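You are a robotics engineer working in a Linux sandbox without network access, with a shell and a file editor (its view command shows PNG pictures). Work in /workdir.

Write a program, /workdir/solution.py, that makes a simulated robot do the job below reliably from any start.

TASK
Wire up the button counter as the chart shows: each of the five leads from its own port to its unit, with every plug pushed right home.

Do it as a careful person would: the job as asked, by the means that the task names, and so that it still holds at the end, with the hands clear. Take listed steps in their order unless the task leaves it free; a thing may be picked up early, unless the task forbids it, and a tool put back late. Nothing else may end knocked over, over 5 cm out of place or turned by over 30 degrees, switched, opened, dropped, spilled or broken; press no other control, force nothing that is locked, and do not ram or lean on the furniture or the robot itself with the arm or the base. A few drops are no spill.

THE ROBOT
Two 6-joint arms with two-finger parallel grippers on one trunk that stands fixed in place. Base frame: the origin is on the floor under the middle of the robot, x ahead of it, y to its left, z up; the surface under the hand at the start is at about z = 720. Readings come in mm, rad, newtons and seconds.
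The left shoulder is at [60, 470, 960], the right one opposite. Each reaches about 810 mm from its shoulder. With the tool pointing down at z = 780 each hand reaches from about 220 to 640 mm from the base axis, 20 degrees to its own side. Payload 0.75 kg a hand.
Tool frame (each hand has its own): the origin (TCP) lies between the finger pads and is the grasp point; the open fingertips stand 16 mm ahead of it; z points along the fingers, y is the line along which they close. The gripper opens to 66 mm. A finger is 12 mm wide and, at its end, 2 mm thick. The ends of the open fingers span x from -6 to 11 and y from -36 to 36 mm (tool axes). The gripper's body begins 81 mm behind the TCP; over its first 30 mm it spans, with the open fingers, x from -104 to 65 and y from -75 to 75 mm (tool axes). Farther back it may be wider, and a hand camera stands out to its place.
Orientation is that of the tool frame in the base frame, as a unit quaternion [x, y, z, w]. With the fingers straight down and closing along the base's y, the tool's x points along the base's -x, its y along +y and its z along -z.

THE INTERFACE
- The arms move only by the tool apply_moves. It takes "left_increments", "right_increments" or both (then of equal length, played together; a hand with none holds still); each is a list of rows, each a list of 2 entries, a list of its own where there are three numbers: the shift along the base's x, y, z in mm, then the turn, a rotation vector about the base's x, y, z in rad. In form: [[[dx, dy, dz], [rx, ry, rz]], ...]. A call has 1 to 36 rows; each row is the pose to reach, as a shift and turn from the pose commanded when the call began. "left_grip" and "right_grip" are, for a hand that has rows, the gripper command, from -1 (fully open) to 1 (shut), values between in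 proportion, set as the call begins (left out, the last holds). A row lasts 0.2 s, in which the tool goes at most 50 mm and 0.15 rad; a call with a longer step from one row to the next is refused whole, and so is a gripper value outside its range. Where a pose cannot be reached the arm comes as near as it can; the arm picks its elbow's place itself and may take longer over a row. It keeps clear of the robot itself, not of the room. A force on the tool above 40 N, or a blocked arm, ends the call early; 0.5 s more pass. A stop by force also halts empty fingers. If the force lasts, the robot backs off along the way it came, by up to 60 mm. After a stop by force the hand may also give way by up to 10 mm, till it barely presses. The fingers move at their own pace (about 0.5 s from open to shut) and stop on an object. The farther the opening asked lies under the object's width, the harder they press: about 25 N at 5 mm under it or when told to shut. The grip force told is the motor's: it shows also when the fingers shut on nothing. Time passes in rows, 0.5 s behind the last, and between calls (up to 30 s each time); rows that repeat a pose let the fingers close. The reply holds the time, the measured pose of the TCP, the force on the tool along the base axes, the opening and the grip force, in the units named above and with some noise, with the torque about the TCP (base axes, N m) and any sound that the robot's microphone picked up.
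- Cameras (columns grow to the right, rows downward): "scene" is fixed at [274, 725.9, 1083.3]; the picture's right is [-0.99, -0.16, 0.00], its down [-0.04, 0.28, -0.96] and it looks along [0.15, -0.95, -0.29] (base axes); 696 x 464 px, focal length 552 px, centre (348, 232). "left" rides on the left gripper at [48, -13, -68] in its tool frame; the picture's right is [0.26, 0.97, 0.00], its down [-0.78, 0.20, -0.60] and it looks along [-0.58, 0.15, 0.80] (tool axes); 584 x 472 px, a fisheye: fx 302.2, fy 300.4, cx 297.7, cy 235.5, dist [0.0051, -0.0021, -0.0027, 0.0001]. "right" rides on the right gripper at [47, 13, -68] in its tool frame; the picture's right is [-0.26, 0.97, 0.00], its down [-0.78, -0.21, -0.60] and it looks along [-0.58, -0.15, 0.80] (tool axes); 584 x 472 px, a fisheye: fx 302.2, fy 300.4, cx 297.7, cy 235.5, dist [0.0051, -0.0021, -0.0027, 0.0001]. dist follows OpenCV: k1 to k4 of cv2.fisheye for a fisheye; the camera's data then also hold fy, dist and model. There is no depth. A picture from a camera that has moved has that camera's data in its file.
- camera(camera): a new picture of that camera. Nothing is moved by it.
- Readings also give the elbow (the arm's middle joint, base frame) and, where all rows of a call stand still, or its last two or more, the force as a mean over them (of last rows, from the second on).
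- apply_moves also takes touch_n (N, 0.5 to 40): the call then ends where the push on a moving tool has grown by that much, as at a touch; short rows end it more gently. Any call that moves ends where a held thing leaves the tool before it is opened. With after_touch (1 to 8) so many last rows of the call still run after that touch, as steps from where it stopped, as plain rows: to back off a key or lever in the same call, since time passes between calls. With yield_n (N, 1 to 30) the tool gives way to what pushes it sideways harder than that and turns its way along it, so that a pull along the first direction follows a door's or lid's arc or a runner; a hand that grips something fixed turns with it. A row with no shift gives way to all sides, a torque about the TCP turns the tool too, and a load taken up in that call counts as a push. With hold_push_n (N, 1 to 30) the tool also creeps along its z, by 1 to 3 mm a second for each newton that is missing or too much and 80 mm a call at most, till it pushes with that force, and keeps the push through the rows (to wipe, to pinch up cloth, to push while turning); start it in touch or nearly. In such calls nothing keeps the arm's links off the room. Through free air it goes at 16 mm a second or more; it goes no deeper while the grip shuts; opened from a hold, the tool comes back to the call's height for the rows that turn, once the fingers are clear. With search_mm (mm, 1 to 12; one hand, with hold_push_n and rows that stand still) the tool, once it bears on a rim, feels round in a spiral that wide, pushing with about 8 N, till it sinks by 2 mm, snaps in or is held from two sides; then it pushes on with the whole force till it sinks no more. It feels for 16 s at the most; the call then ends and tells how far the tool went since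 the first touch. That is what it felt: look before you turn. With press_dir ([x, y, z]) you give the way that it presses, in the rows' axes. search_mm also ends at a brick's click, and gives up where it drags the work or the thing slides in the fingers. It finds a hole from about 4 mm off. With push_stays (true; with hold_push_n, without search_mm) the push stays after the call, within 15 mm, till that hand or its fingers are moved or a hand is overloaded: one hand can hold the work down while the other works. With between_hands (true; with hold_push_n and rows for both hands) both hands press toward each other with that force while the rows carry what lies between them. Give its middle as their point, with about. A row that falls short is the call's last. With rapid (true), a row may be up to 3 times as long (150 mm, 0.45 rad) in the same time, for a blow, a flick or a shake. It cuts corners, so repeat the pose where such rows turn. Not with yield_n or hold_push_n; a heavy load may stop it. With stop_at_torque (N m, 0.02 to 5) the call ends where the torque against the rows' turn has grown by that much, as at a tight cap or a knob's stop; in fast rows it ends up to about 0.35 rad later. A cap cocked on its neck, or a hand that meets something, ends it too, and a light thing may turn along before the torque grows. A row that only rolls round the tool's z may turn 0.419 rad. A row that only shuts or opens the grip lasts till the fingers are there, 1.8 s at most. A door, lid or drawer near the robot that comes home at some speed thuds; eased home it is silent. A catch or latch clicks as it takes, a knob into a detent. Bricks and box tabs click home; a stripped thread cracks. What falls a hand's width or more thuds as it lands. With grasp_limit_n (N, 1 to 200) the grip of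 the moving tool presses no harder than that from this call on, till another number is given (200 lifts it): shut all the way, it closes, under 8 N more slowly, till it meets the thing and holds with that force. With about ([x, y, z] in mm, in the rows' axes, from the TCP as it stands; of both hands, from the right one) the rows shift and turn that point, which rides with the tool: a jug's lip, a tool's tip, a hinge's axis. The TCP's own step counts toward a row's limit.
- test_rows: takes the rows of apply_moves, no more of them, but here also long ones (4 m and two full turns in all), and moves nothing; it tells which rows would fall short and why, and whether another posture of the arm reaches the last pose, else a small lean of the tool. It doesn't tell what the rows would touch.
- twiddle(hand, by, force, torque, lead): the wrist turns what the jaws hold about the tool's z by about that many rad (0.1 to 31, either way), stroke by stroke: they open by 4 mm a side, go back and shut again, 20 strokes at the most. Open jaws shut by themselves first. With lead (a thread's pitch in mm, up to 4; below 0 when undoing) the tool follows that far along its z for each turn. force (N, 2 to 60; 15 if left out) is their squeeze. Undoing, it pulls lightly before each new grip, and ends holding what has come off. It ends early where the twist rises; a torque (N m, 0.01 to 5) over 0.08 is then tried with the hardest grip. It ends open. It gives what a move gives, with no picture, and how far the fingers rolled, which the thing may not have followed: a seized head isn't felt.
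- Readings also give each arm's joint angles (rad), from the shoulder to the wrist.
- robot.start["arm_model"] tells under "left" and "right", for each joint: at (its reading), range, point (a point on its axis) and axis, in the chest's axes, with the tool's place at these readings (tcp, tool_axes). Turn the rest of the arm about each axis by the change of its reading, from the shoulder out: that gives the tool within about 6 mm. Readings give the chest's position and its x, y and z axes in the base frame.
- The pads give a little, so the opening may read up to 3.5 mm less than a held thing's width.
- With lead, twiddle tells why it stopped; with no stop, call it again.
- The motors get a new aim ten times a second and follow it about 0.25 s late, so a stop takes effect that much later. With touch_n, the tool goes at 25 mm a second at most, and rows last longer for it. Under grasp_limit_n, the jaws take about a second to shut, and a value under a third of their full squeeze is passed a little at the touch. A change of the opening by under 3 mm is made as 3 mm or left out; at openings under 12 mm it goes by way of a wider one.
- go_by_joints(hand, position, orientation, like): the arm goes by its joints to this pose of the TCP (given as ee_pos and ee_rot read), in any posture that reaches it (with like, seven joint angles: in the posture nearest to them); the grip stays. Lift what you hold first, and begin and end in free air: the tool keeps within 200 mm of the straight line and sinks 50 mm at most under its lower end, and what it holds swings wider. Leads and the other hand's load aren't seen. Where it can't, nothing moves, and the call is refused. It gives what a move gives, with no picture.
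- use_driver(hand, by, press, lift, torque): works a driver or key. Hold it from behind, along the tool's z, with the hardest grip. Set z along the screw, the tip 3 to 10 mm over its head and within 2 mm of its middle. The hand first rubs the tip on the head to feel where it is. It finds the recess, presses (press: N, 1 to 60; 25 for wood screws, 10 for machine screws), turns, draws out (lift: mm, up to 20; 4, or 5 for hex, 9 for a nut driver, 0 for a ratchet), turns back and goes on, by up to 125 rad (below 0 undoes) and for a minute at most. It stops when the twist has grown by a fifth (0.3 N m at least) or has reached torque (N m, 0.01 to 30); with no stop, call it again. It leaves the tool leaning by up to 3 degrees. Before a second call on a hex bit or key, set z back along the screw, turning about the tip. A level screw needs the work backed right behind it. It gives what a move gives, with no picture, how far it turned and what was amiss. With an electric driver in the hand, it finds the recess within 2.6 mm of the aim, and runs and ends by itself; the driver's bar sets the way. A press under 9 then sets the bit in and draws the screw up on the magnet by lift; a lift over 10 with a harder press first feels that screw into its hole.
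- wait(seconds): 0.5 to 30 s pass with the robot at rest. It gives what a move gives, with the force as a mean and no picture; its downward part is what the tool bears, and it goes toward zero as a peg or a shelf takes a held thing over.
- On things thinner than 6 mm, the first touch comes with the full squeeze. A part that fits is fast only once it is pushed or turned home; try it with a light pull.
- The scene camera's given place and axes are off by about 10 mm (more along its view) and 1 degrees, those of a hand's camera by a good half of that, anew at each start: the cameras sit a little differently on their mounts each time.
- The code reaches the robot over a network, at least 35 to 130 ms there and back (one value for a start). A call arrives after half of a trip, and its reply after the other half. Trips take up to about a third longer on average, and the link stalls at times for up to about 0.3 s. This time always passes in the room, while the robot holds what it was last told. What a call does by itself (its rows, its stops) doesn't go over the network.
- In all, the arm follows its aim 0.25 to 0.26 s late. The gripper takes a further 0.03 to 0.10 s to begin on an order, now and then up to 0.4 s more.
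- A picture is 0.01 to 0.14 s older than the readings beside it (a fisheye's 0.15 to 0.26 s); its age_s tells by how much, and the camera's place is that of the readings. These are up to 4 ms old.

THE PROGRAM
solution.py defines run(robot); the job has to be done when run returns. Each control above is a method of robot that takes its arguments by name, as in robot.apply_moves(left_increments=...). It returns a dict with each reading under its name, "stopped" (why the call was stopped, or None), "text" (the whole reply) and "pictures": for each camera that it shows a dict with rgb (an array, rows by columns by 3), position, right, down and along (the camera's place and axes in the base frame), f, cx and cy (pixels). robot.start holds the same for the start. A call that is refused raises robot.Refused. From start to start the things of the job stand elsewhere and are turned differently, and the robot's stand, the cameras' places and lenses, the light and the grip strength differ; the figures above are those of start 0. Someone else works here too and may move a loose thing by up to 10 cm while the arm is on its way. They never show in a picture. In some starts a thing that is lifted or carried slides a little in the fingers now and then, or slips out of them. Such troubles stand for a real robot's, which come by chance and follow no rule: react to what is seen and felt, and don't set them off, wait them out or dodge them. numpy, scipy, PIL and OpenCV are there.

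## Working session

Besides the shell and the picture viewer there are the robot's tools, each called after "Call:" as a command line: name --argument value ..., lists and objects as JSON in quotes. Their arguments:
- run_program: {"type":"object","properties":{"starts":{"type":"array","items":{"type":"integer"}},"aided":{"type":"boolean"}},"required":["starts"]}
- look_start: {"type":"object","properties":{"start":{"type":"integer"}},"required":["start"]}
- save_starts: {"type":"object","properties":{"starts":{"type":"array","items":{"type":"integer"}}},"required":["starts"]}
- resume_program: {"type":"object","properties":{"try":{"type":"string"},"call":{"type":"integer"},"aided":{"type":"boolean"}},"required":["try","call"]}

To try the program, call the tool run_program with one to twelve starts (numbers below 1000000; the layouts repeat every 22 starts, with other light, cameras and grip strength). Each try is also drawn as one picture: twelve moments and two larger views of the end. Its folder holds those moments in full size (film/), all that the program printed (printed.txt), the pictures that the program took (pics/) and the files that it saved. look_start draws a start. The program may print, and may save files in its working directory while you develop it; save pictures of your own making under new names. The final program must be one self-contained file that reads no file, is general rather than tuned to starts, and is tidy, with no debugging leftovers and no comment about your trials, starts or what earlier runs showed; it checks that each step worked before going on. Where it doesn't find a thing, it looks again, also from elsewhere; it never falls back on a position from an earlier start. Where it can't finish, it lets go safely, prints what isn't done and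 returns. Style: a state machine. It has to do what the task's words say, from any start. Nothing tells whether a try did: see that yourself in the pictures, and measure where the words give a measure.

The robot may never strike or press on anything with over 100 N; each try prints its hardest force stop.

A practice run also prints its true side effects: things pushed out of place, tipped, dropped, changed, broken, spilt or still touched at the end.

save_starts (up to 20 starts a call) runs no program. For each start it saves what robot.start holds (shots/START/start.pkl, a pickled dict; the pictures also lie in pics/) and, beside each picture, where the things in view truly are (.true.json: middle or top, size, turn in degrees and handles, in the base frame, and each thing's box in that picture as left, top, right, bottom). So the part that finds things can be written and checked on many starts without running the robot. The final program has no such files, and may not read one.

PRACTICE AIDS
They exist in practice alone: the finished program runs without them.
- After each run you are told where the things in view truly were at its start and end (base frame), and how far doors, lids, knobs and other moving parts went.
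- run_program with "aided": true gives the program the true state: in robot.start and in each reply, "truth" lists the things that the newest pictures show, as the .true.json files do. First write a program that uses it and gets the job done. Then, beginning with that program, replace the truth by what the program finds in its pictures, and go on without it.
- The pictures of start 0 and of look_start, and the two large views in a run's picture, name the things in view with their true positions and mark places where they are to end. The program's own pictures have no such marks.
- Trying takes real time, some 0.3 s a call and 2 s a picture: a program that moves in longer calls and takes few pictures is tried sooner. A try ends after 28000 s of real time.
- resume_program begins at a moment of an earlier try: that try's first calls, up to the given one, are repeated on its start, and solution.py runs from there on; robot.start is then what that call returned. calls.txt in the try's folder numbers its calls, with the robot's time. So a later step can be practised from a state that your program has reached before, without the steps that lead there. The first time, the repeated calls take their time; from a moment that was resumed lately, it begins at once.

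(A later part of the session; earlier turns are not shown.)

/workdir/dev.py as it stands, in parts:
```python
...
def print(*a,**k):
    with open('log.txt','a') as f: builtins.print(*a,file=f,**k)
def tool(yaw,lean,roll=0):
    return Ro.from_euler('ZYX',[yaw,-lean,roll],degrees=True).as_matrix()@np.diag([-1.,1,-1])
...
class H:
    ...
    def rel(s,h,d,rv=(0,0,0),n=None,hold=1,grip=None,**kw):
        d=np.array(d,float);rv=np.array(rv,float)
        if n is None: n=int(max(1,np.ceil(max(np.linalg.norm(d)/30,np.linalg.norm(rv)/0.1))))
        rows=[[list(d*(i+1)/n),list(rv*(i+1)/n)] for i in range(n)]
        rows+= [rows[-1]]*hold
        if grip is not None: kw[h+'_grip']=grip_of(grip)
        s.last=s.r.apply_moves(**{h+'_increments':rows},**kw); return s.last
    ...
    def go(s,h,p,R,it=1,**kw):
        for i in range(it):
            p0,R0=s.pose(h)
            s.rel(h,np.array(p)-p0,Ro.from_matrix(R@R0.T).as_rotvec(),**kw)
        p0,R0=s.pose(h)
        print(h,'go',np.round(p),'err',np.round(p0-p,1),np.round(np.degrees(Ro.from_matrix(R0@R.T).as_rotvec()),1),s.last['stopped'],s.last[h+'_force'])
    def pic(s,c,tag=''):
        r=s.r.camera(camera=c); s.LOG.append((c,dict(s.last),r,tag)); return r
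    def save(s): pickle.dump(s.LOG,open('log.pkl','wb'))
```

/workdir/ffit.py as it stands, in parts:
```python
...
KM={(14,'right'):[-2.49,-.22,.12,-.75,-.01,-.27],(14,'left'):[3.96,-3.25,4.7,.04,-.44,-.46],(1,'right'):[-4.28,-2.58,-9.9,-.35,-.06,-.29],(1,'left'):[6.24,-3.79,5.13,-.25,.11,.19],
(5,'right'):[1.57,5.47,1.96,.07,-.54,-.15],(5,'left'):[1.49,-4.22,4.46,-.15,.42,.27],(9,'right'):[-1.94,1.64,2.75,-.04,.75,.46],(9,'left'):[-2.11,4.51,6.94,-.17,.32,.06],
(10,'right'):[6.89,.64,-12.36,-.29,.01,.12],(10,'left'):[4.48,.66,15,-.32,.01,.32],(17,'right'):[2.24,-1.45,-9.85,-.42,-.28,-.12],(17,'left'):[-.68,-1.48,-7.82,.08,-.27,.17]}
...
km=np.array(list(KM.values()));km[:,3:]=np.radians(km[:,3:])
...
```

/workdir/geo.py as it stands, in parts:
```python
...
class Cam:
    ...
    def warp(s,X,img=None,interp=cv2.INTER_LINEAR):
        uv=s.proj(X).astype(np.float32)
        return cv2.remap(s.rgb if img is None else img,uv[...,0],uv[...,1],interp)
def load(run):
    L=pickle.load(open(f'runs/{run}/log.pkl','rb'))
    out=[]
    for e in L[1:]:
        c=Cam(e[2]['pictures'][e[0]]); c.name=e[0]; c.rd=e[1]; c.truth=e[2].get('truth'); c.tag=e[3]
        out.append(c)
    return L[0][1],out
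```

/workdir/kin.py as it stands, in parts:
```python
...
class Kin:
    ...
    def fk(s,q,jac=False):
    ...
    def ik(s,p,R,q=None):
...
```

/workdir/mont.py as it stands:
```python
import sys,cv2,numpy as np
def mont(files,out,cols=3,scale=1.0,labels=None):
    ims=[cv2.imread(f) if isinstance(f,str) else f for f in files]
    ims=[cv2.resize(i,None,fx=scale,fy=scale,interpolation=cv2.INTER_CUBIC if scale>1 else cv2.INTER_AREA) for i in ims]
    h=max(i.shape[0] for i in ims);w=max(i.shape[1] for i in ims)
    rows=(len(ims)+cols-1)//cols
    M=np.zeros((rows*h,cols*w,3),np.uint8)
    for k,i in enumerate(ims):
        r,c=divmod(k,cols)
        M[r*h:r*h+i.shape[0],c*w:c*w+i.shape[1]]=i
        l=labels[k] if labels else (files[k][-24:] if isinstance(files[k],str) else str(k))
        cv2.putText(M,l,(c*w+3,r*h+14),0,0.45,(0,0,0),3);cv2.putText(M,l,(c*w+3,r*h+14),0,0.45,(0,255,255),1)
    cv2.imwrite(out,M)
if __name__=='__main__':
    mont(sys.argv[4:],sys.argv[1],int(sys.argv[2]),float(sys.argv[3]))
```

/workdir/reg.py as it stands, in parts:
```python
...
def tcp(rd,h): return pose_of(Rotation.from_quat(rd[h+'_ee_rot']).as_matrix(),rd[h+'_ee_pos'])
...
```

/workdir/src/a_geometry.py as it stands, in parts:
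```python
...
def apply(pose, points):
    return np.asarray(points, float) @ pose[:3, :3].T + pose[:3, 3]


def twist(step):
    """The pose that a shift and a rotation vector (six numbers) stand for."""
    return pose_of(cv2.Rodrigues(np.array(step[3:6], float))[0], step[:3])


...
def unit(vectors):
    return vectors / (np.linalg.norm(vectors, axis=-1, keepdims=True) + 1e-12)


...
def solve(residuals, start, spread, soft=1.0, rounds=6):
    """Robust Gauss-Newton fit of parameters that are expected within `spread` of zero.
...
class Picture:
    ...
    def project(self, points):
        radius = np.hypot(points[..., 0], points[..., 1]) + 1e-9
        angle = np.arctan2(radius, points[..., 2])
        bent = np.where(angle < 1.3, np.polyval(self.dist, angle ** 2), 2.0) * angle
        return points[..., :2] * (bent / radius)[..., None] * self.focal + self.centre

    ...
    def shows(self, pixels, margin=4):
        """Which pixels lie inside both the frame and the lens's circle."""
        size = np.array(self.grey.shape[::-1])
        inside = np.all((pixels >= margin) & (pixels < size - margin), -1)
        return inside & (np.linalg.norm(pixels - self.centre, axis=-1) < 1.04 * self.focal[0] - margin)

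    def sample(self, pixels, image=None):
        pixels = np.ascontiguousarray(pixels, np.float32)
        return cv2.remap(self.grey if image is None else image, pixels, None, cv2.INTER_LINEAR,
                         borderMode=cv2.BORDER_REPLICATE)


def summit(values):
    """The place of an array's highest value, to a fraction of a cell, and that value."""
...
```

View /workdir/tmp/m.png

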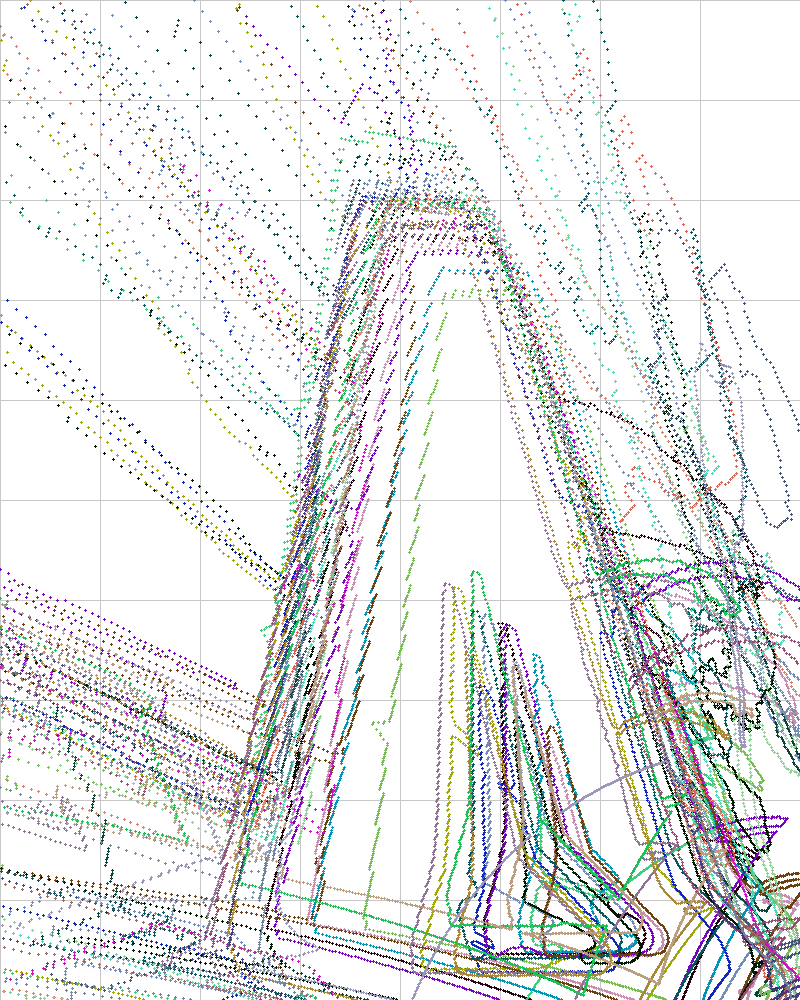

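```bash
cd /workdir; cat > ffit2.py <<'E'
from ffit import *
def samples(v,w,cam):
    A,B,C,A2,Dd=np.array([v[0],0,v[1]]),np.array([v[2],0,v[3]]),np.array([v[4],0,-40]),np.array([v[5],v[6],16]),np.array([v[7],v[8],-15])
    P=[];T=[];I=[]
    for sg in (-1,1):
        segs=[(A2,Dd,14)]
        if sg*(sg*w/2-cam[1,3])>6: segs+=[(A,B,4),(B,C,20)]
        for a,b,n in segs:
            t=np.linspace(.2,.8,n)[:,None] if n==4 else np.linspace(.04,1,n)[:,None]
            f=lambda X:(X+[0,w/2,0])*[1,sg,1]
            P.append(f(a+(b-a)*t));T.append(f(a+(b-a)*(t+.02)));I.append(np.tile(f(np.array([3,3,-5.])),(n,1)))
    return [np.vstack(x) for x in (P,T,I)]
def find(p,cam,P,T,I,reach):
    V=inv(cam);u=p.project(apply(V,P));t=unit(p.project(apply(V,T))-u);n=np.c_[-t[:,1],t[:,0]]
    a,b,c=apply(V,P),apply(V,T),apply(V,I);N=np.cross(a,b);N*=-np.sign((N*c).sum(1))[:,None]
    n*=np.sign(((p.project(a+unit(N)*.5)-u)*n).sum(1))[:,None]
    s=np.arange(-reach-3,reach+3.1,.5)
    pr=sum(p.sample(u[:,None]+s[None,:,None]*n[:,None]+k*t[:,None]) for k in(-1,0,1))/3
    g=pr[:,4:]-pr[:,:-4];s=s[2:-2];g=g/(pr[:,:-4]+pr[:,4:]+20)*0+g
    o=[summit(x) for x in g];off=np.array([s[0]+.5*x[0][0] for x in o]);sc=np.array([x[1] for x in o])
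    return u+off[:,None]*n,n,(sc>30)&p.shows(u)
v=np.array([8.5,18,-2,18,-13,9.5,2,18,12.]);M=km.copy()
for it,reach in enumerate([14,14,10,6,4,3,3]):
    obs=[]
    for k,p,w,m in D:
        cam=m@twist(M[k]);obs.append(find(p,cam,*samples(v,w,cam),reach)+(cam,))
    def res(x,full=True):
        vv=x[:9];MM=x[9:].reshape(-1,6);r=[]
        for (k,p,w,m),(u,n,ok,c0) in zip(D,obs):
            P=samples(vv,w,c0)[0];r.append((((p.project(apply(inv(m@twist(MM[k])),P))-u)*n).sum(1))[ok]/.3)
        r=np.concatenate(r)
        return np.r_[r,((MM-km)/([1.5,1.5,2]+[.007]*3)).ravel()] if full else r
    r=least_squares(res,np.r_[v,M.ravel()],loss='cauchy',f_scale=max(1,reach-3),x_scale=np.r_[np.ones(9),np.tile([1,1,1,.01,.01,.01],12)],max_nfev=12)
    v=r.x[:9];M=r.x[9:].reshape(-1,6);e=res(r.x,False)*.3;print(v,np.median(np.abs(e)),np.mean(np.abs(e)<.5))
for k,key in enumerate(KM): print(key,M[k,:3],np.degrees(M[k,3:]),M[k,:3]-km[k,:3])
ims=[]
for (k,p,w,m),(u,n,ok,c0) in list(zip(D,obs))[18:27:2]+list(zip(D,obs))[27:28]:
    im=cv2.resize((255*(p.rgb/255)**.6).astype(np.uint8)[...,::-1],None,fx=2,fy=2)
    for q in p.project(apply(inv(m@twist(M[k])),samples(v,w,c0)[0])): cv2.circle(im,(int(q[0]*2+1),int(q[1]*2+1)),2,(0,0,255),-1)
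    ims.append(im[200:700,250:950])
mont(ims,'tmp/m.png',3,.8)
E
python3 ffit2.py
```

```text
[  5.7   21.07  -1.46  20.6  -11.03   9.58   3.08  16.41  14.89] 0.6542700682932373 0.4299954689623924
[-3.59 16.88 -1.35 17.65 -9.5   8.88  2.34 15.73 14.08] 0.6007650257166843 0.44298245614035087
[12.59 17.   -1.4  16.04 -8.93  8.46  1.87 15.39 13.76] 0.49852197079829774 0.5015105740181269
[ 3.1  16.82 -1.5  17.68 -9.28  8.69  2.56 15.56 14.59] 0.4073891250254763 0.5472972972972973
[-19.09  21.78  -1.23  18.02  -9.2    9.12   2.58  15.6   15.42] 0.3004633014048008 0.5826914363389216
[ 2.   -1.63 -1.27 17.05 -9.3   9.04  2.7  15.58 15.39] 0.2887670898221032 0.5882056451612904
[-20.9  101.3   -1.24  17.46  -9.37   9.07   2.73  15.57  15.5 ] 0.30157929200989847 0.589938300901756
(14, 'right') [-4.71  1.04  0.65] [-0.48  0.49 -0.86] [-2.22  1.26  0.53]
(14, 'left') [ 3.55 -3.26  5.26] [ 0.15 -0.45 -0.5 ] [-0.41 -0.01  0.56]
(1, 'right') [-5.55 -2.75 -8.29] [ 0.06 -0.06 -0.06] [-1.27 -0.17  1.61]
(1, 'left') [ 4.14 -3.33  5.48] [-0.2  -0.17  0.77] [-2.1   0.46  0.35]
(5, 'right') [-1.8   4.62  1.67] [0.   0.67 0.24] [-3.37 -0.85 -0.29]
(5, 'left') [ 1.63 -3.54  6.12] [ 0.51 -0.57  0.18] [0.14 0.68 1.66]
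(9, 'right') [-2.73  1.71  2.15] [0.11 1.16 0.69] [-0.79  0.07 -0.6 ]
(9, 'left') [0.77 2.02 6.21] [-0.41 -0.44 -0.24] [ 2.88 -2.49 -0.73]
(10, 'right') [  3.61   1.43 -12.48] [-0.49  1.51 -0.14] [-3.28  0.79 -0.12]
(10, 'left') [ 3.86  1.24 12.6 ] [-0.88  0.77 -0.07] [-0.62  0.58 -2.4 ]
(17, 'right') [  1.2   -1.53 -10.12] [-0.5   0.41 -0.27] [-1.04 -0.08 -0.27]
(17, 'left') [ 2.   -2.01 -7.19] [ 0.32 -0.56 -0.09] [ 2.68 -0.53  0.63]
```

View /workdir/tmp/m.png

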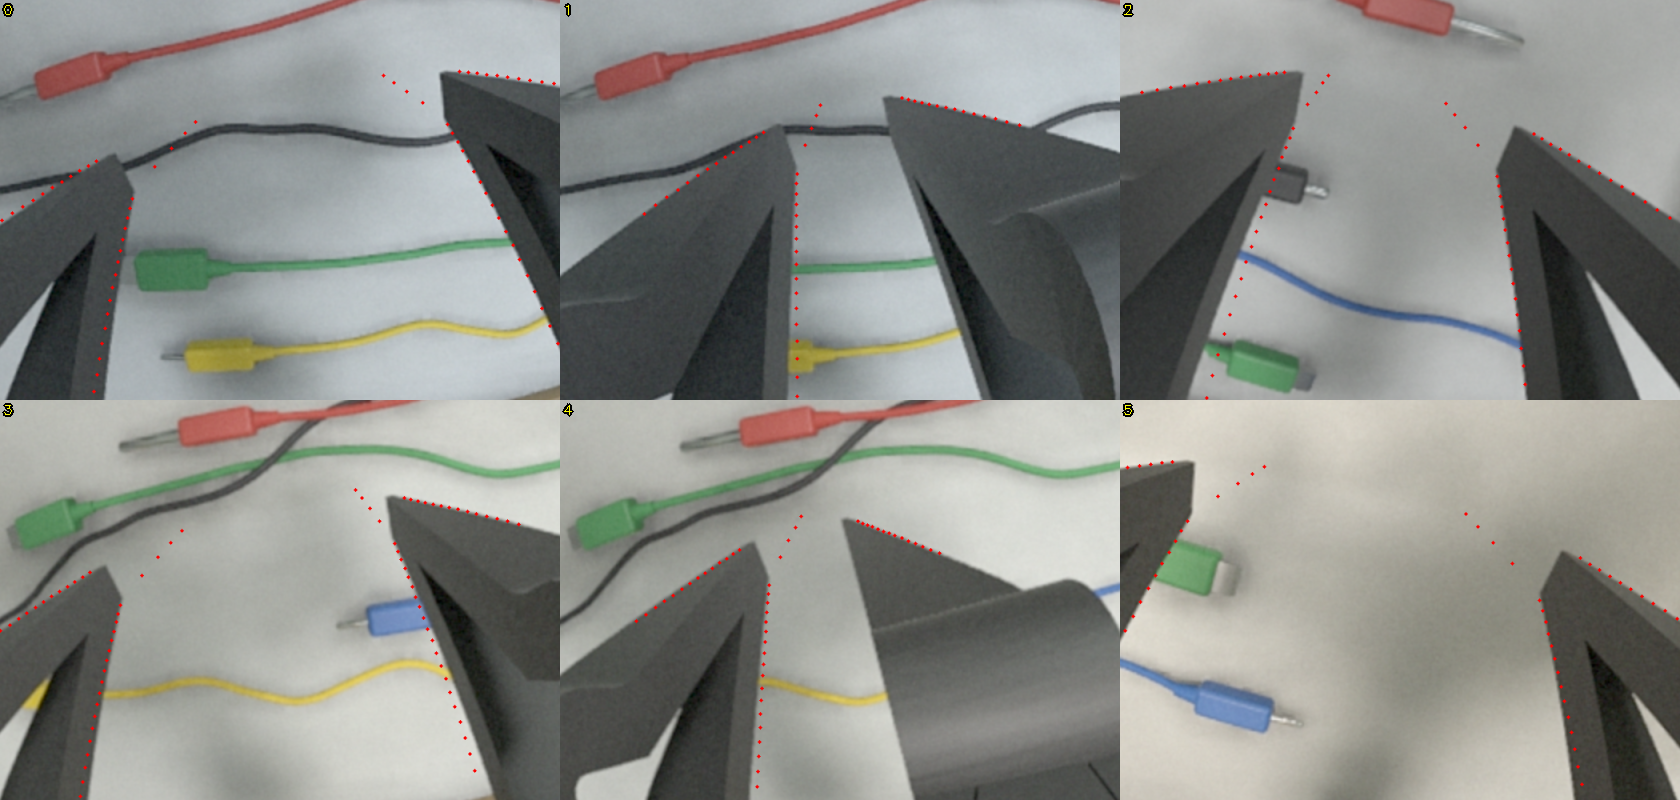

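```bash
cd /workdir; python3 - <<'E'
s=open('ffit2.py').read()
a=s.index('def samples');b=s.index('def find')
s=s[:a]+'''def samples(v,w,cam):
    P=[];T=[];I=[]
    for sg in (-1,1):
        A,B,C,A2,Dd=v[:30].reshape(2,5,3)[int(sg>0)]
        segs=[(A2,Dd,14)]
        if sg*(sg*w/2-cam[1,3])>6: segs+=[(A,B,4),(B,C,20)]
        for a,b,n in segs:
            t=np.linspace(.2,.8,n)[:,None] if n==4 else np.linspace(.04,1,n)[:,None]
            f=lambda X:(X+[0,w/2*(1+v[30]/100),0])*[1,sg,1]
            P.append(f(a+(b-a)*t));T.append(f(a+(b-a)*(t+.02)));I.append(np.tile(f(np.array([3,3,-5.])),(n,1)))
    return [np.vstack(x) for x in (P,T,I)]
'''+s[b:]
s=s.replace("v=np.array([8.5,18,-2,18,-13,9.5,2,18,12.]);","v0=np.r_[np.tile([8.5,0,17,-1.3,0,17,-10,0,-40,9,2.5,16,15.5,15,-15.],2),0];v=v0.copy();")
s=s.replace("vv=x[:9];MM=x[9:]","vv=x[:31];MM=x[31:]").replace("v=r.x[:9];M=r.x[9:]","v=r.x[:31];M=r.x[31:]").replace("np.ones(9)","np.ones(31)").replace("np.r_[r,((MM","np.r_[r,(vv-v0)/1.5,((MM").replace("print(v,np","print(np").replace("[14,14,10,6,4,3,3]","[14,12,8,6,4,3]")
s=s.replace("for k,key in","print(v[:30].reshape(2,15),v[30])\nfor k,key in")
s+='''
for (k,p,w,m),(u,n,ok,c0) in list(zip(D,obs))[:9]:
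    e=((p.project(apply(inv(m@twist(M[k])),samples(v,w,c0)[0]))-u)*n).sum(1);print(k,w,' '.join('%.1f'%x if o else '-' for x,o in zip(e[::2],ok[::2])))
'''
open('ffit2.py','w').write(s)
E
python3 ffit2.py
```

```text
0.3335649832088222 0.6475593372145096
0.22255711873358508 0.8366800535475234
0.20005156161375107 0.8699592206615315
0.17460641169118274 0.9057904411764706
0.16049436649200538 0.889060092449923
0.11906537313103449 0.9349973998959958
[[  8.5   -0.07  78.75 -29.09  -0.18  78.28 -70.97  11.83 -39.22   1.59  23.19  34.12   8.86  39.87  -3.15]
 [  8.51   0.19  79.11 -29.58  -0.08  78.96 -71.28  11.51 -39.83   4.36  32.26  16.3   10.64  46.24 -15.53]] 120.00230705646182
(14, 'right') [ -0.59  -1.14 -52.25] [-0.68 -0.02 -0.84] [  1.9   -0.92 -52.37]
(14, 'left') [ -1.32 -10.16 -42.48] [-0.02  0.02 -0.44] [ -5.28  -6.91 -47.18]
(1, 'right') [ -4.08  -8.68 -73.82] [-0.21  0.08  0.05] [  0.2   -6.1  -63.92]
(1, 'left') [  2.22 -10.22 -41.33] [-0.43 -0.02  0.82] [ -4.02  -6.43 -46.46]
(5, 'right') [  8.83   7.99 -47.85] [ 0.19 -0.45  0.08] [  7.26   2.52 -49.81]
(5, 'left') [ -6.73 -11.71 -41.9 ] [-0.22  0.52  0.37] [ -8.22  -7.49 -46.36]
(9, 'right') [  2.62   2.3  -48.13] [-0.02  0.55  0.82] [  4.56   0.66 -50.88]
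(9, 'left') [ -8.9    4.49 -36.79] [0.03 0.34 0.17] [ -6.79  -0.02 -43.73]
(10, 'right') [ 20.8    0.15 -80.31] [-0.38  0.17 -0.16] [ 13.91  -0.49 -67.95]
(10, 'left') [  2.15   0.59 -22.63] [-0.29  0.25  0.03] [ -2.33  -0.07 -37.63]
(17, 'right') [ 10.17  -4.92 -74.82] [-0.31  0.11 -0.25] [  7.93  -3.47 -64.97]
(17, 'left') [ -5.44  -7.32 -69.95] [ 0.   -0.21 -0.1 ] [ -4.76  -5.84 -62.13]
0 65.9 0.1 0.0 0.0 -0.1 0.0 -0.0 0.0 - -0.1 0.3 - - -0.3 0.3 0.2 0.2 0.1 - 0.0 -2.6 -4.8 0.2 0.1 0.3 0.3 0.7 - -0.2 0.1 - 0.1 0.1 -0.1 0.1 -0.1 0.0 0.0 0.3
0 40.0 0.1 -0.0 0.0 0.1 0.2 0.1 0.2 - -0.3 -0.2 - -0.4 -0.6 -0.4 -0.3 -0.3 -0.3 - - -0.0 -0.2 -0.1 -2.6 0.1 -0.1 -0.2
0 19.8 -0.1 -0.1 -0.1 -0.0 -0.1 -2.1 - - 0.3 0.4 - 0.3 0.4 0.5 0.4 0.2 0.9 - 0.3 -0.1 -0.1 -0.1 -0.0 -2.7 -0.1 0.1
1 65.9 -0.1 -0.0 -0.4 -4.9 - 0.0 -0.0 - 0.2 0.1 0.1 -0.1 -0.1 0.0 -0.1 -0.0 - - - 0.0 - - -0.1 -0.1 -0.2 -0.2 - 0.1 -0.2 0.2 0.2 -0.1 -0.2 0.0 -0.1 -0.1 0.2 0.1
1 40.0 0.2 0.0 -0.0 -0.0 -0.1 - - - - 0.2 0.5 0.0 0.2 0.1 - -0.2 -0.3 0.3 -0.4 -0.4 -0.4 -0.2 0.2 -0.2 -0.1 -0.1
1 19.8 -0.1 -0.0 -0.1 -0.1 0.0 -0.0 -0.0 0.2 0.1 - - - -0.3 -0.1 - -0.0 0.3 0.1 -0.1 0.2 0.2 0.2 0.4 0.6 0.4 0.5
2 66.0 -0.1 -0.0 -0.3 -0.1 -0.0 -0.2 -0.1 - -0.4 0.2 0.1 -0.1 -0.1 0.0 -0.1 -0.0 -0.0 0.3 - -0.1 0.0 -0.1 0.0 -0.1 0.0 -0.0 - 0.3 0.1 -4.9 -0.0 -0.1 -0.2 -0.1 -0.0 -0.0 -0.2 -0.1
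2 40.0 0.1 0.2 0.1 -0.0 0.0 0.1 0.2 - -0.2 -0.0 0.0 -0.3 0.2 -0.2 0.2 -0.1 -0.2 -0.3 -0.3 -0.1 -0.1 -0.1 -0.1 -0.1 0.0 -0.2
2 20.0 0.2 0.1 0.2 -0.0 -0.1 0.1 -0.0 - 0.1 -0.0 0.4 -0.1 0.1 -0.2 -0.0 0.3 0.3 0.0 -0.0 0.3 0.1 0.3 0.1 -0.9 -5.1 0.2
```

```bash
cd /workdir; python3 - <<'E'
s=open('ffit2.py').read()
s=s.replace("v[:30].reshape(2,5,3)[int(sg>0)]","v[:15].reshape(5,3)").replace("*(1+v[30]/100)","").replace("31","15")
s=s.replace("np.r_[np.tile([8.5,0,17,-1.3,0,17,-10,0,-40,9,2.5,16,15.5,15,-15.],2),0]","np.array([9,0,17,-4,0,17,-18,5,-40,9,2.5,16,15.5,18,-15.])")
s=s.replace("return np.r_[r,(vv-v0)/1.5","r2=np.sign(r)*np.sqrt(fs**2*np.log1p((r/fs)**2))\n        return np.r_[r2,(vv-v0)/3").replace("loss='cauchy',f_scale=max(1,reach-3),","").replace("    obs=[]","    obs=[];fs=max(1,reach-3)")
s=s.replace("print(v[:30].reshape(2,15),v[30])","print(v.reshape(5,3))").replace("[:9]:","[:3]:")
open('ffit2.py','w').write(s)
E
python3 ffit2.py
```

```text
0.25733736147860975 0.7579560735096369
0.23002854604730183 0.8099209833187007
0.23224226764052763 0.7976775346136669
0.22100605259387154 0.8320436959490214
0.18545978159884194 0.8128628852166145
0.1745744702419856 0.8171349608475357
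[[  8.98  -0.02  17.71]
 [ -1.32  -0.07  17.62]
 [-18.75   4.88 -32.19]
 [  8.84   2.74  15.97]
 [ 15.25  16.85 -16.2 ]]
(14, 'right') [-3.75  1.    0.43] [-0.68  0.05 -0.85] [-1.26  1.22  0.31]
(14, 'left') [ 2.54 -3.17  4.81] [-0.    0.08 -0.53] [-1.42  0.08  0.11]
(1, 'right') [-5.77 -2.73 -9.56] [-0.25  0.14  0.01] [-1.49 -0.15  0.34]
(1, 'left') [ 4.09 -3.22  5.2 ] [-0.33 -0.21  0.79] [-2.15  0.57  0.07]
(5, 'right') [0.01 4.94 2.04] [ 0.15 -0.26 -0.03] [-1.56 -0.53  0.08]
(5, 'left') [-0.92 -4.36  5.02] [-0.44  0.91  0.18] [-2.41 -0.14  0.56]
(9, 'right') [-1.83  1.78  1.96] [-0.03  0.7   0.73] [ 0.11  0.14 -0.79]
(9, 'left') [-0.66  2.6   7.04] [0.08 0.33 0.08] [ 1.45 -1.91  0.1 ]
(10, 'right') [  6.4    1.57 -12.3 ] [-0.48  0.21 -0.25] [-0.49  0.93  0.06]
(10, 'left') [ 4.68  1.79 13.61] [-0.35  0.13 -0.12] [ 0.2   1.13 -1.39]
(17, 'right') [  1.87  -1.27 -10.08] [-0.44  0.16 -0.28] [-0.37  0.18 -0.23]
(17, 'left') [ 1.3  -2.11 -7.83] [ 0.06 -0.29 -0.14] [ 1.98 -0.63 -0.01]
0 65.9 0.2 0.1 -0.0 0.1 -0.0 0.0 0.0 0.2 0.1 0.4 - - -0.1 0.0 0.1 0.2 -0.0 -0.3 0.4 0.2 0.3 0.3 0.6 -0.5 -3.3 0.6 0.1 0.1 0.0 - -0.1 0.1 -0.4 -0.1 -0.4 -0.2 -0.2 -0.0
0 40.0 0.2 0.1 0.0 0.1 -0.1 0.1 0.0 -0.9 -0.8 -0.5 - -0.8 -0.9 -0.8 -0.7 -0.8 -0.7 -0.9 - -0.3 -0.1 -0.1 -0.3 -5.0 -0.3 -0.1 0.2 0.1 0.3 - 0.0 0.3 0.4 0.4 0.3 0.6 0.6 0.9
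0 19.8 0.0 -0.0 -0.1 -0.0 -0.1 -0.0 -0.3 0.0 0.2 0.4 - 0.1 0.7 0.7 0.6 0.5 0.5 0.6 0.6 -0.0 -0.0 0.0 0.0 -2.7 0.1 0.3
```

View /workdir/tmp/m.png

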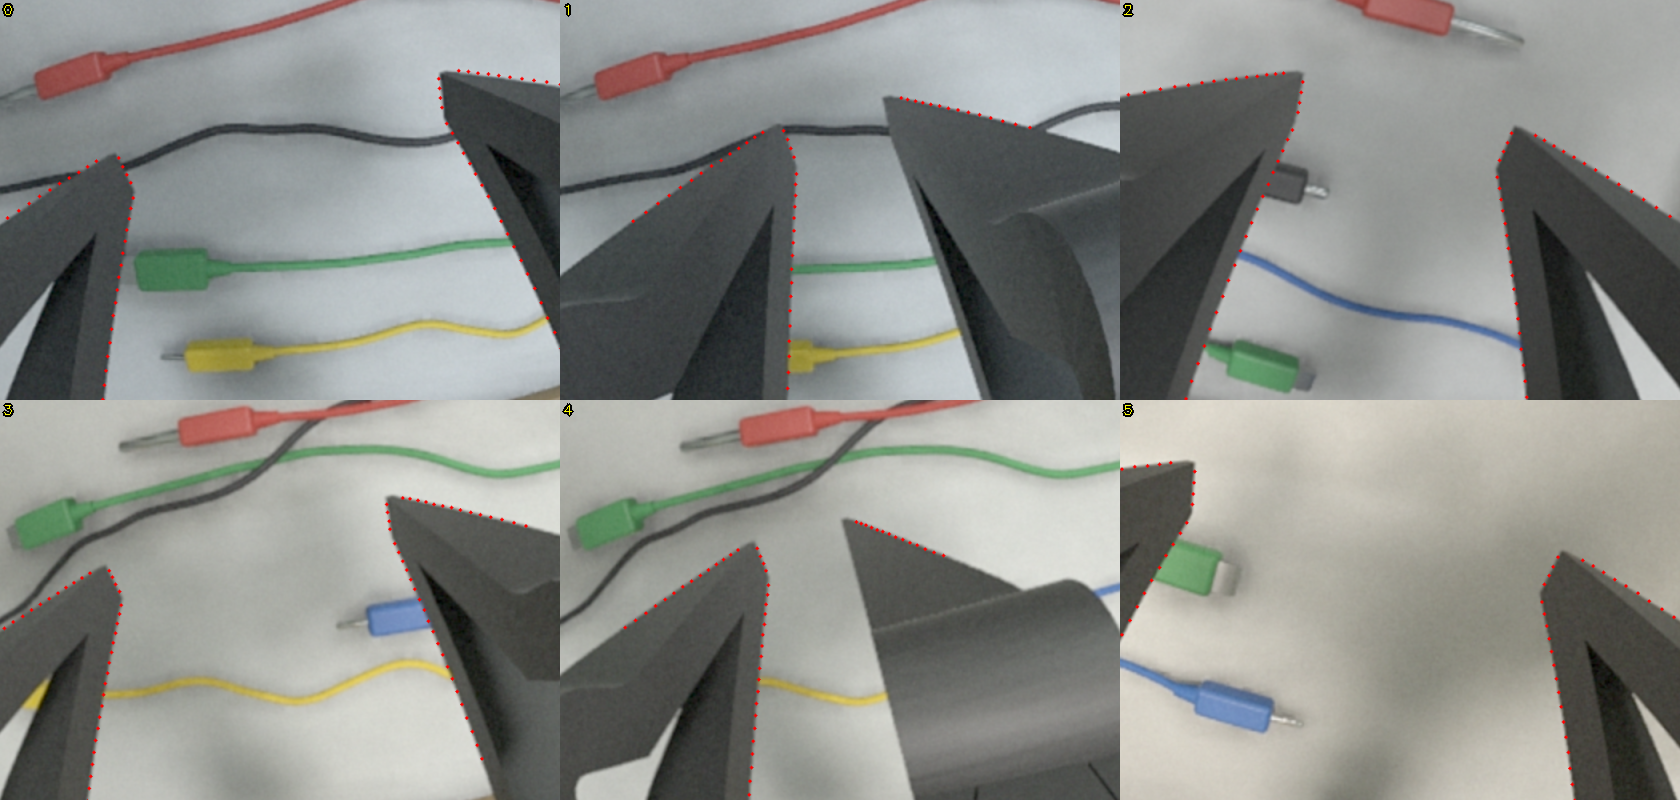

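```bash
cd /workdir; cat > solution.py <<'E'
import sys; sys.path.insert(0,'/workdir')
from dev import *
def run(robot):
    a=H(robot)
    rng=np.random.default_rng(1);L=[robot.start['arm_model']]
    a.go('left',[380,300,950],tool(0,15))
    for h,p,R in [('right',[440,-120,810],tool(0,28)),('right',[440,-400,810],tool(0,22)),('left',[440,200,810],tool(0,25))]:
        a.go(h,p,R,2);c=np.zeros(3);Rc=np.eye(3);S=[(c,Rc,dict(a.last))]
        for i in range(50):
            s=rng.choice([1.5,3,6,15]);d=rng.normal(size=3)*s-c*0.04*s;rv=rng.normal(size=3)*s*.002*(i%3==0)-Ro.from_matrix(Rc).as_rotvec()*.3*(i%3==0)
            if i%10==9: d=d*0;rv=rv*0
            a.rel(h,d,rv,hold=0 if i%2 else 1);c=c+d;Rc=Ro.from_rotvec(rv).as_matrix()@Rc;S.append((c,Rc,dict(a.last)))
        L.append((h,S))
    pickle.dump(L,open('fr.pkl','wb'))
E
```

```text
(no output)
```

Call:
run_program --starts '[1,5]'

```text
start 1: the program ran to its end; ended at 151 s after 157 calls; force stops 0; side effects: none; picture: runs/008_start1/film.png
truly, at the start (base frame, mm): blue lead middle [460.0, 15.0, 722.0]; blue plug middle [507.0, 194.0, 726.0], turned -6.0 degrees; blue plug middle [417.0, -164.0, 726.0], turned 178.0 degrees; red lead middle [472.0, 60.0, 723.0]; red plug middle [466.0, 332.0, 726.0], turned -3.0 degrees; red plug middle [453.0, -209.0, 726.0], turned 171.0 degrees; black lead middle [359.0, -104.0, 722.0]; black plug middle [411.0, 195.0, 726.0], turned -10.0 degrees; black plug middle [306.0, -404.0, 726.0], turned 170.0 degrees; green lead middle [381.0, -212.0, 723.0]; green plug middle [370.0, 31.0, 727.0], turned 6.0 degrees; green plug middle [383.0, -455.0, 726.0], turned -180.0 degrees; yellow lead middle [479.0, -223.0, 724.0]; yellow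 plug middle [455.0, -49.0, 726.0], turned 10.0 degrees; yellow plug middle [499.0, -398.0, 726.0], turned -173.0 degrees; new sieve middle [387.0, 390.0, 733.0], turned -90.0 degrees
truly, at the end (base frame, mm): blue lead middle [460.0, 15.0, 722.0]; blue plug middle [507.0, 194.0, 726.0], turned -6.0 degrees; blue plug middle [417.0, -164.0, 726.0], turned 178.0 degrees; red lead middle [472.0, 60.0, 723.0]; red plug middle [466.0, 332.0, 726.0], turned -3.0 degrees; red plug middle [453.0, -209.0, 726.0], turned 171.0 degrees; black lead middle [359.0, -104.0, 722.0]; black plug middle [411.0, 195.0, 726.0], turned -10.0 degrees; black plug middle [306.0, -404.0, 726.0], turned 170.0 degrees; green lead middle [381.0, -212.0, 723.0]; green plug middle [370.0, 31.0, 727.0], turned 6.0 degrees; green plug middle [383.0, -455.0, 726.0], turned -180.0 degrees; yellow lead middle [479.0, -223.0, 724.0]; yellow plug middle [455.0, -49.0, 726.0], turned 10.0 degrees; yellow plug middle [499.0, -398.0, 726.0], turned -173.0 degrees; new sieve middle [387.0, 390.0, 733.0], turned -90.0 degrees

start 5: the program ran to its end; ended at 150 s after 157 calls; force stops 0; side effects: none; picture: runs/008_start5/film.png
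truly, at the start (base frame, mm): blue lead middle [406.0, 168.0, 722.0]; blue plug middle [417.0, 354.0, 726.0], turned -4.0 degrees; blue plug middle [394.0, -17.0, 726.0], turned 176.0 degrees; red lead middle [301.0, -24.0, 722.0]; red plug middle [283.0, 249.0, 726.0], turned 4.0 degrees; red plug middle [320.0, -297.0, 726.0], turned -176.0 degrees; black lead middle [355.0, -30.0, 722.0]; black plug middle [344.0, 273.0, 726.0], turned 2.0 degrees; black plug middle [366.0, -334.0, 726.0], turned -178.0 degrees; green lead middle [413.0, -156.0, 722.0]; green plug middle [433.0, 87.0, 726.0], turned -9.0 degrees; green plug middle [399.0, -399.0, 726.0], turned 176.0 degrees; yellow lead middle [439.0, -247.0, 722.0]; yellow plug middle [438.0, -71.0, 726.0], turned 2.0 degrees; yellow plug middle [440.0, -423.0, 726.0], turned -179.0 degrees
truly, at the end (base frame, mm): blue lead middle [406.0, 168.0, 722.0]; blue plug middle [417.0, 354.0, 726.0], turned -4.0 degrees; blue plug middle [394.0, -17.0, 726.0], turned 176.0 degrees; red lead middle [301.0, -24.0, 722.0]; red plug middle [283.0, 249.0, 726.0], turned 4.0 degrees; red plug middle [320.0, -297.0, 726.0], turned -176.0 degrees; black lead middle [355.0, -30.0, 722.0]; black plug middle [344.0, 273.0, 726.0], turned 2.0 degrees; black plug middle [366.0, -334.0, 726.0], turned -178.0 degrees; green lead middle [413.0, -156.0, 722.0]; green plug middle [433.0, 87.0, 726.0], turned -9.0 degrees; green plug middle [399.0, -399.0, 726.0], turned 176.0 degrees; yellow lead middle [439.0, -247.0, 722.0]; yellow plug middle [438.0, -71.0, 726.0], turned 2.0 degrees; yellow plug middle [440.0, -423.0, 726.0], turned -179.0 degrees; new sieve middle [337.0, 440.0, 733.0], turned -90.0 degrees
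```

```bash
cd /workdir; cat > fr.py <<'E'
from reg import *
from kin import Kin
im=np.full((1200,1800,3),255,np.uint8)
row=0
for run in ['008_start1','008_start5']:
  L=pickle.load(open(f'runs/{run}/fr.pkl','rb'))
  for h,S in L[1:]:
    K=Kin(L[0][h]);T0=tcp(S[0][2],h)
    Q=[];QC=[]
    off=np.mean([tcp(r,h)[:3,3]-c for c,Rc,r in S],0)
    R0=Rotation.from_matrix([Rc.T@tcp(r,h)[:3,:3] for c,Rc,r in S]).mean().as_matrix()
    for c,Rc,r in S:
        q=np.array(r[h+'_joint angles'])[[0,1,3,4,5,6]];T=tcp(r,h)
        Q.append(K.ik(T[:3,3],T[:3,:3],q+.01)[0]);QC.append(K.ik(off+c,Rc@R0,q+.01)[0])
    Q=np.array(Q)*1000;QC=np.array(QC)*1000;o=[]
    for j in range(6):
        best=None
        for b in np.arange(0,25,.5):
          for s in np.arange(-6,6,.5):
            e=(np.clip(Q[:-1,j],QC[1:,j]+s-b,QC[1:,j]+s+b)-Q[1:,j]);r=e.std()+abs(e.mean())
            if best is None or r<best[0]:best=(r,b,s)
        o.append(best)
        x0,y0=j*300+150,row*200+100
        cv2.line(im,(x0-140,y0),(x0+140,y0),(200,200,200));cv2.line(im,(x0,y0-90),(x0,y0+90),(200,200,200))
        for i in range(1,len(Q)):
            cv2.circle(im,(int(x0+4*np.clip(QC[i,j]-Q[i-1,j],-35,35)),int(y0-5*np.clip(QC[i,j]-Q[i,j],-19,19))),2,(255,0,0) if i%2 else (0,0,255),-1)
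    row+=1
    print(run,h,np.array(o).T.round(1).tolist())
cv2.imwrite('tmp/m.png',cv2.resize(im,None,fx=.8,fy=.8,interpolation=cv2.INTER_AREA))
E
python3 fr.py
```

```text
008_start1 right [[1.3, 1.6, 2.3, 4.2, 2.8, 4.2], [5.5, 12.5, 9.0, 3.5, 1.5, 7.0], [0.5, 1.0, 0.0, 0.0, 0.0, -1.0]]
008_start1 right [[1.6, 1.5, 2.0, 9.0, 2.8, 9.2], [5.5, 9.5, 7.0, 3.0, 2.0, 5.0], [0.5, 0.0, -0.5, 0.0, 0.5, 0.5]]
008_start1 left [[1.4, 1.3, 2.7, 5.5, 3.3, 6.2], [3.5, 12.0, 8.5, 5.0, 3.0, 6.0], [0.0, -0.5, -1.0, -0.5, -0.5, 1.0]]
008_start5 right [[1.5, 1.6, 2.6, 4.2, 3.6, 4.3], [6.0, 13.0, 8.5, 3.0, 2.5, 5.0], [0.5, 1.0, 0.0, 0.0, -0.5, -0.5]]
008_start5 right [[1.9, 1.5, 2.5, 10.1, 3.8, 10.7], [8.0, 10.0, 6.5, 5.5, 2.0, 10.0], [1.0, 0.0, -0.5, 0.0, 0.0, 0.0]]
008_start5 left [[1.8, 2.1, 3.8, 6.6, 3.9, 7.6], [5.0, 13.0, 10.0, 3.0, 2.5, 6.5], [0.5, -0.5, -1.5, -0.5, 0.0, 1.5]]
```

View /workdir/tmp/m.png

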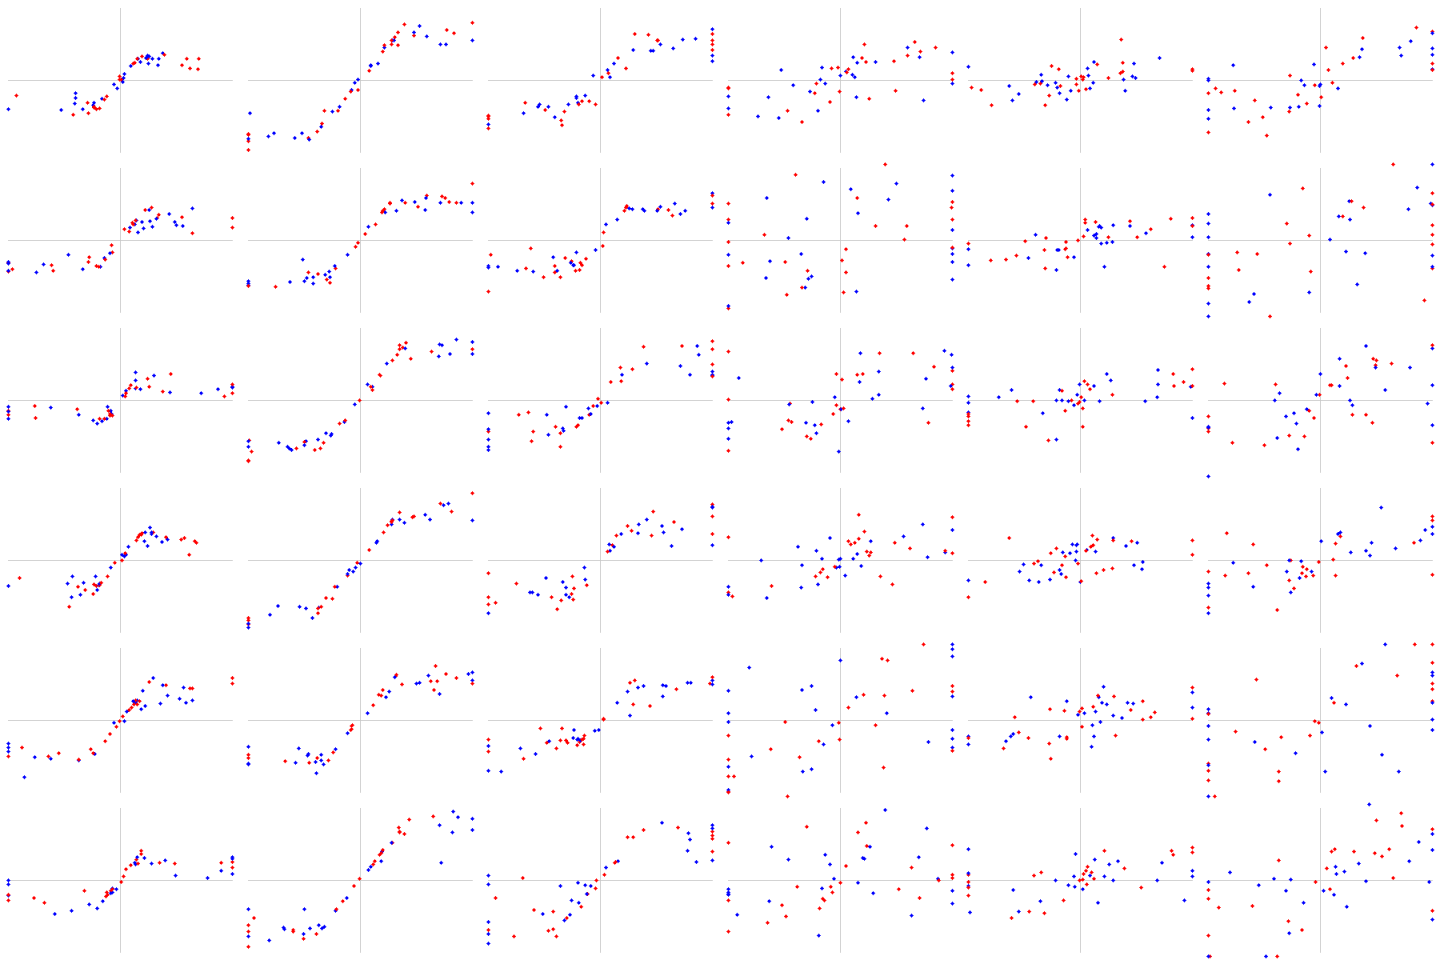

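```bash
cd /workdir; cat > fr2.py <<'E'
from reg import *
from kin import Kin
for run in ['008_start1','008_start5']:
  L=pickle.load(open(f'runs/{run}/fr.pkl','rb'))
  for h,S in L[1:]:
    K=Kin(L[0][h]);Q=[];QC=[];TA=[]
    off=np.mean([tcp(r,h)[:3,3]-c for c,Rc,r in S],0)
    R0=Rotation.from_matrix([Rc.T@tcp(r,h)[:3,:3] for c,Rc,r in S]).mean().as_matrix()
    for c,Rc,r in S:
        q=np.array(r[h+'_joint angles'])[[0,1,3,4,5,6]];T=tcp(r,h)
        J=K.fk(q,True)[2];TA.append(J.T@np.r_[np.array(r[h+'_force'])/1000,r[h+'_torque']])
        QC.append(np.linalg.solve(J.T@J+np.eye(6)*1e-3,J.T@np.r_[off+c-T[:3,3],Rotation.from_matrix(Rc@R0@T[:3,:3].T).as_rotvec()])*1000)
    TA=np.array(TA);E=np.array(QC);o=[]
    for j in range(6):
        p=np.polyfit(TA[:,j],E[:,j],1);o.append((p[0],np.std(E[:,j]-np.polyval(p,TA[:,j])),np.percentile(TA[:,j],12),np.percentile(TA[:,j],88)))
    print(run,h,*np.array(o).T)
E
python3 fr2.py
```

```text
008_start1 right [ -2.49  -8.54  -6.37  13.68   1.49 -68.79] [5.07 9.64 2.78 4.6  2.92 6.1 ] [-0.39 -0.25 -1.29 -0.16 -0.82 -0.04] [0.37 0.83 1.53 0.26 0.77 0.04]
008_start1 right [-11.   -11.04  -6.61  -0.3   -0.58 -14.91] [ 4.01  6.84  2.68  9.22  3.65 10.08] [-0.43 -0.31 -1.17 -0.09 -0.58 -0.05] [0.39 0.8  1.18 0.11 0.55 0.06]
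008_start1 left [ -6.28 -11.99  -7.1   11.19   2.55 -45.38] [3.17 7.23 3.78 6.67 3.83 7.29] [-0.28 -0.57 -1.1  -0.13 -0.65 -0.05] [0.39 1.18 1.15 0.18 0.53 0.06]
008_start5 right [ -2.62  -7.78  -6.27   8.04   2.   -87.87] [ 5.65 10.08  3.36  4.88  3.43  4.91] [-0.49 -0.53 -1.33 -0.18 -0.83 -0.04] [0.53 0.75 1.53 0.25 0.81 0.06]
008_start5 right [ -14.43   -9.72   -6.35   33.51   -1.34 -113.82] [ 4.87  7.13  3.39 10.81  4.5  13.12] [-0.43 -0.22 -0.94 -0.1  -0.53 -0.05] [0.37 1.07 1.25 0.08 0.54 0.04]
008_start5 left [ -5.38 -11.05  -6.88  -7.3    2.18 -92.26] [3.89 7.26 4.57 7.02 4.3  9.06] [-0.53 -0.42 -1.23 -0.15 -0.67 -0.04] [0.44 1.33 1.37 0.17 0.72 0.05]
```

```bash
cd /workdir; cat > solution.py <<'E'
import sys; sys.path.insert(0,'/workdir')
from dev import *
def run(robot):
    a=H(robot)
    h='left'
    a.go(h,[330,300,900],tool(0,0),2,grip=30); a.pic('scene')
    a.go(h,[330,300,900],tool(90,0),2); a.pic('scene')
    a.go(h,[330,300,900],tool(0,0),2);
    a.go(h,[330,300,900],tool(-90,0),2); a.pic('scene')
    a.save()
E
```

```text
(no output)
```

Call:
run_program --starts '[0]' --aided true

```text
start 0: the program ran to its end; ended at 19 s after 11 calls; force stops 0; side effects: none; picture: runs/009_start0/film.png
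truly, at the start (base frame, mm): blue lead middle [433.0, -66.0, 726.0]; blue plug middle [369.0, 107.0, 726.0], turned 52.0 degrees; blue plug middle [509.0, -228.0, 730.0], turned 171.0 degrees; red lead middle [358.0, -56.0, 723.0]; red plug middle [401.0, 214.0, 726.0], turned -2.0 degrees; red plug middle [318.0, -327.0, 728.0], turned 174.0 degrees; black lead middle [318.0, -223.0, 722.0]; black plug middle [293.0, 79.0, 726.0], turned 5.0 degrees; black plug middle [343.0, -526.0, 726.0], turned -175.0 degrees; green lead middle [442.0, -233.0, 723.0]; green plug middle [456.0, 8.0, 726.0], turned -16.0 degrees; green plug middle [449.0, -476.0, 726.0], turned -174.0 degrees; yellow lead middle [502.0, -287.0, 722.0]; yellow plug middle [513.0, -111.0, 726.0], turned -4.0 degrees; yellow plug middle [490.0, -462.0, 726.0], turned 176.0 degrees; new sieve middle [387.0, 390.0, 733.0], turned -90.0 degrees
truly, at the end (base frame, mm): blue lead middle [433.0, -66.0, 726.0]; blue plug middle [369.0, 107.0, 726.0], turned 52.0 degrees; blue plug middle [509.0, -228.0, 730.0], turned 171.0 degrees; red lead middle [358.0, -56.0, 723.0]; red plug middle [401.0, 214.0, 726.0], turned -2.0 degrees; red plug middle [318.0, -327.0, 728.0], turned 174.0 degrees; black lead middle [318.0, -223.0, 722.0]; black plug middle [293.0, 79.0, 726.0], turned 5.0 degrees; black plug middle [343.0, -526.0, 726.0], turned -175.0 degrees; green lead middle [442.0, -233.0, 723.0]; green plug middle [456.0, 8.0, 726.0], turned -16.0 degrees; green plug middle [449.0, -476.0, 726.0], turned -174.0 degrees; yellow lead middle [502.0, -287.0, 722.0]; yellow plug middle [513.0, -111.0, 726.0], turned -4.0 degrees; yellow plug middle [490.0, -462.0, 726.0], turned 176.0 degrees; new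 sieve middle [387.0, 390.0, 733.0], turned -90.0 degrees
```

```bash
cd /workdir; python3 - <<'E'
from geo import *
from mont import mont
st,C=load('009_start0');ims=[]
for c,ax in zip(C,[0,1,1]):
    R=Ro.from_quat(c.rd['left_ee_rot']).as_matrix();t=np.array(c.rd['left_ee_pos'])
    u=np.arange(-130,130,.4);z=np.arange(-220,40,.4);U,Z=np.meshgrid(u,z)
    X=t+U[...,None]*R[:,ax]+Z[...,None]*R[:,2]
    im=np.ascontiguousarray((255*(c.warp(X,interp=cv2.INTER_CUBIC)/255)**.5).astype(np.uint8)[...,::-1])
    for k in range(-120,130,20):
        for j in range(-200,40,20): cv2.circle(im,(int((k+130)/.4),int((j+220)/.4)),2 if k and j else 4,(0,0,255),-1)
    ims.append(im)
mont(ims,'tmp/m.png',3,1)
E
```

```text
(no output)
```

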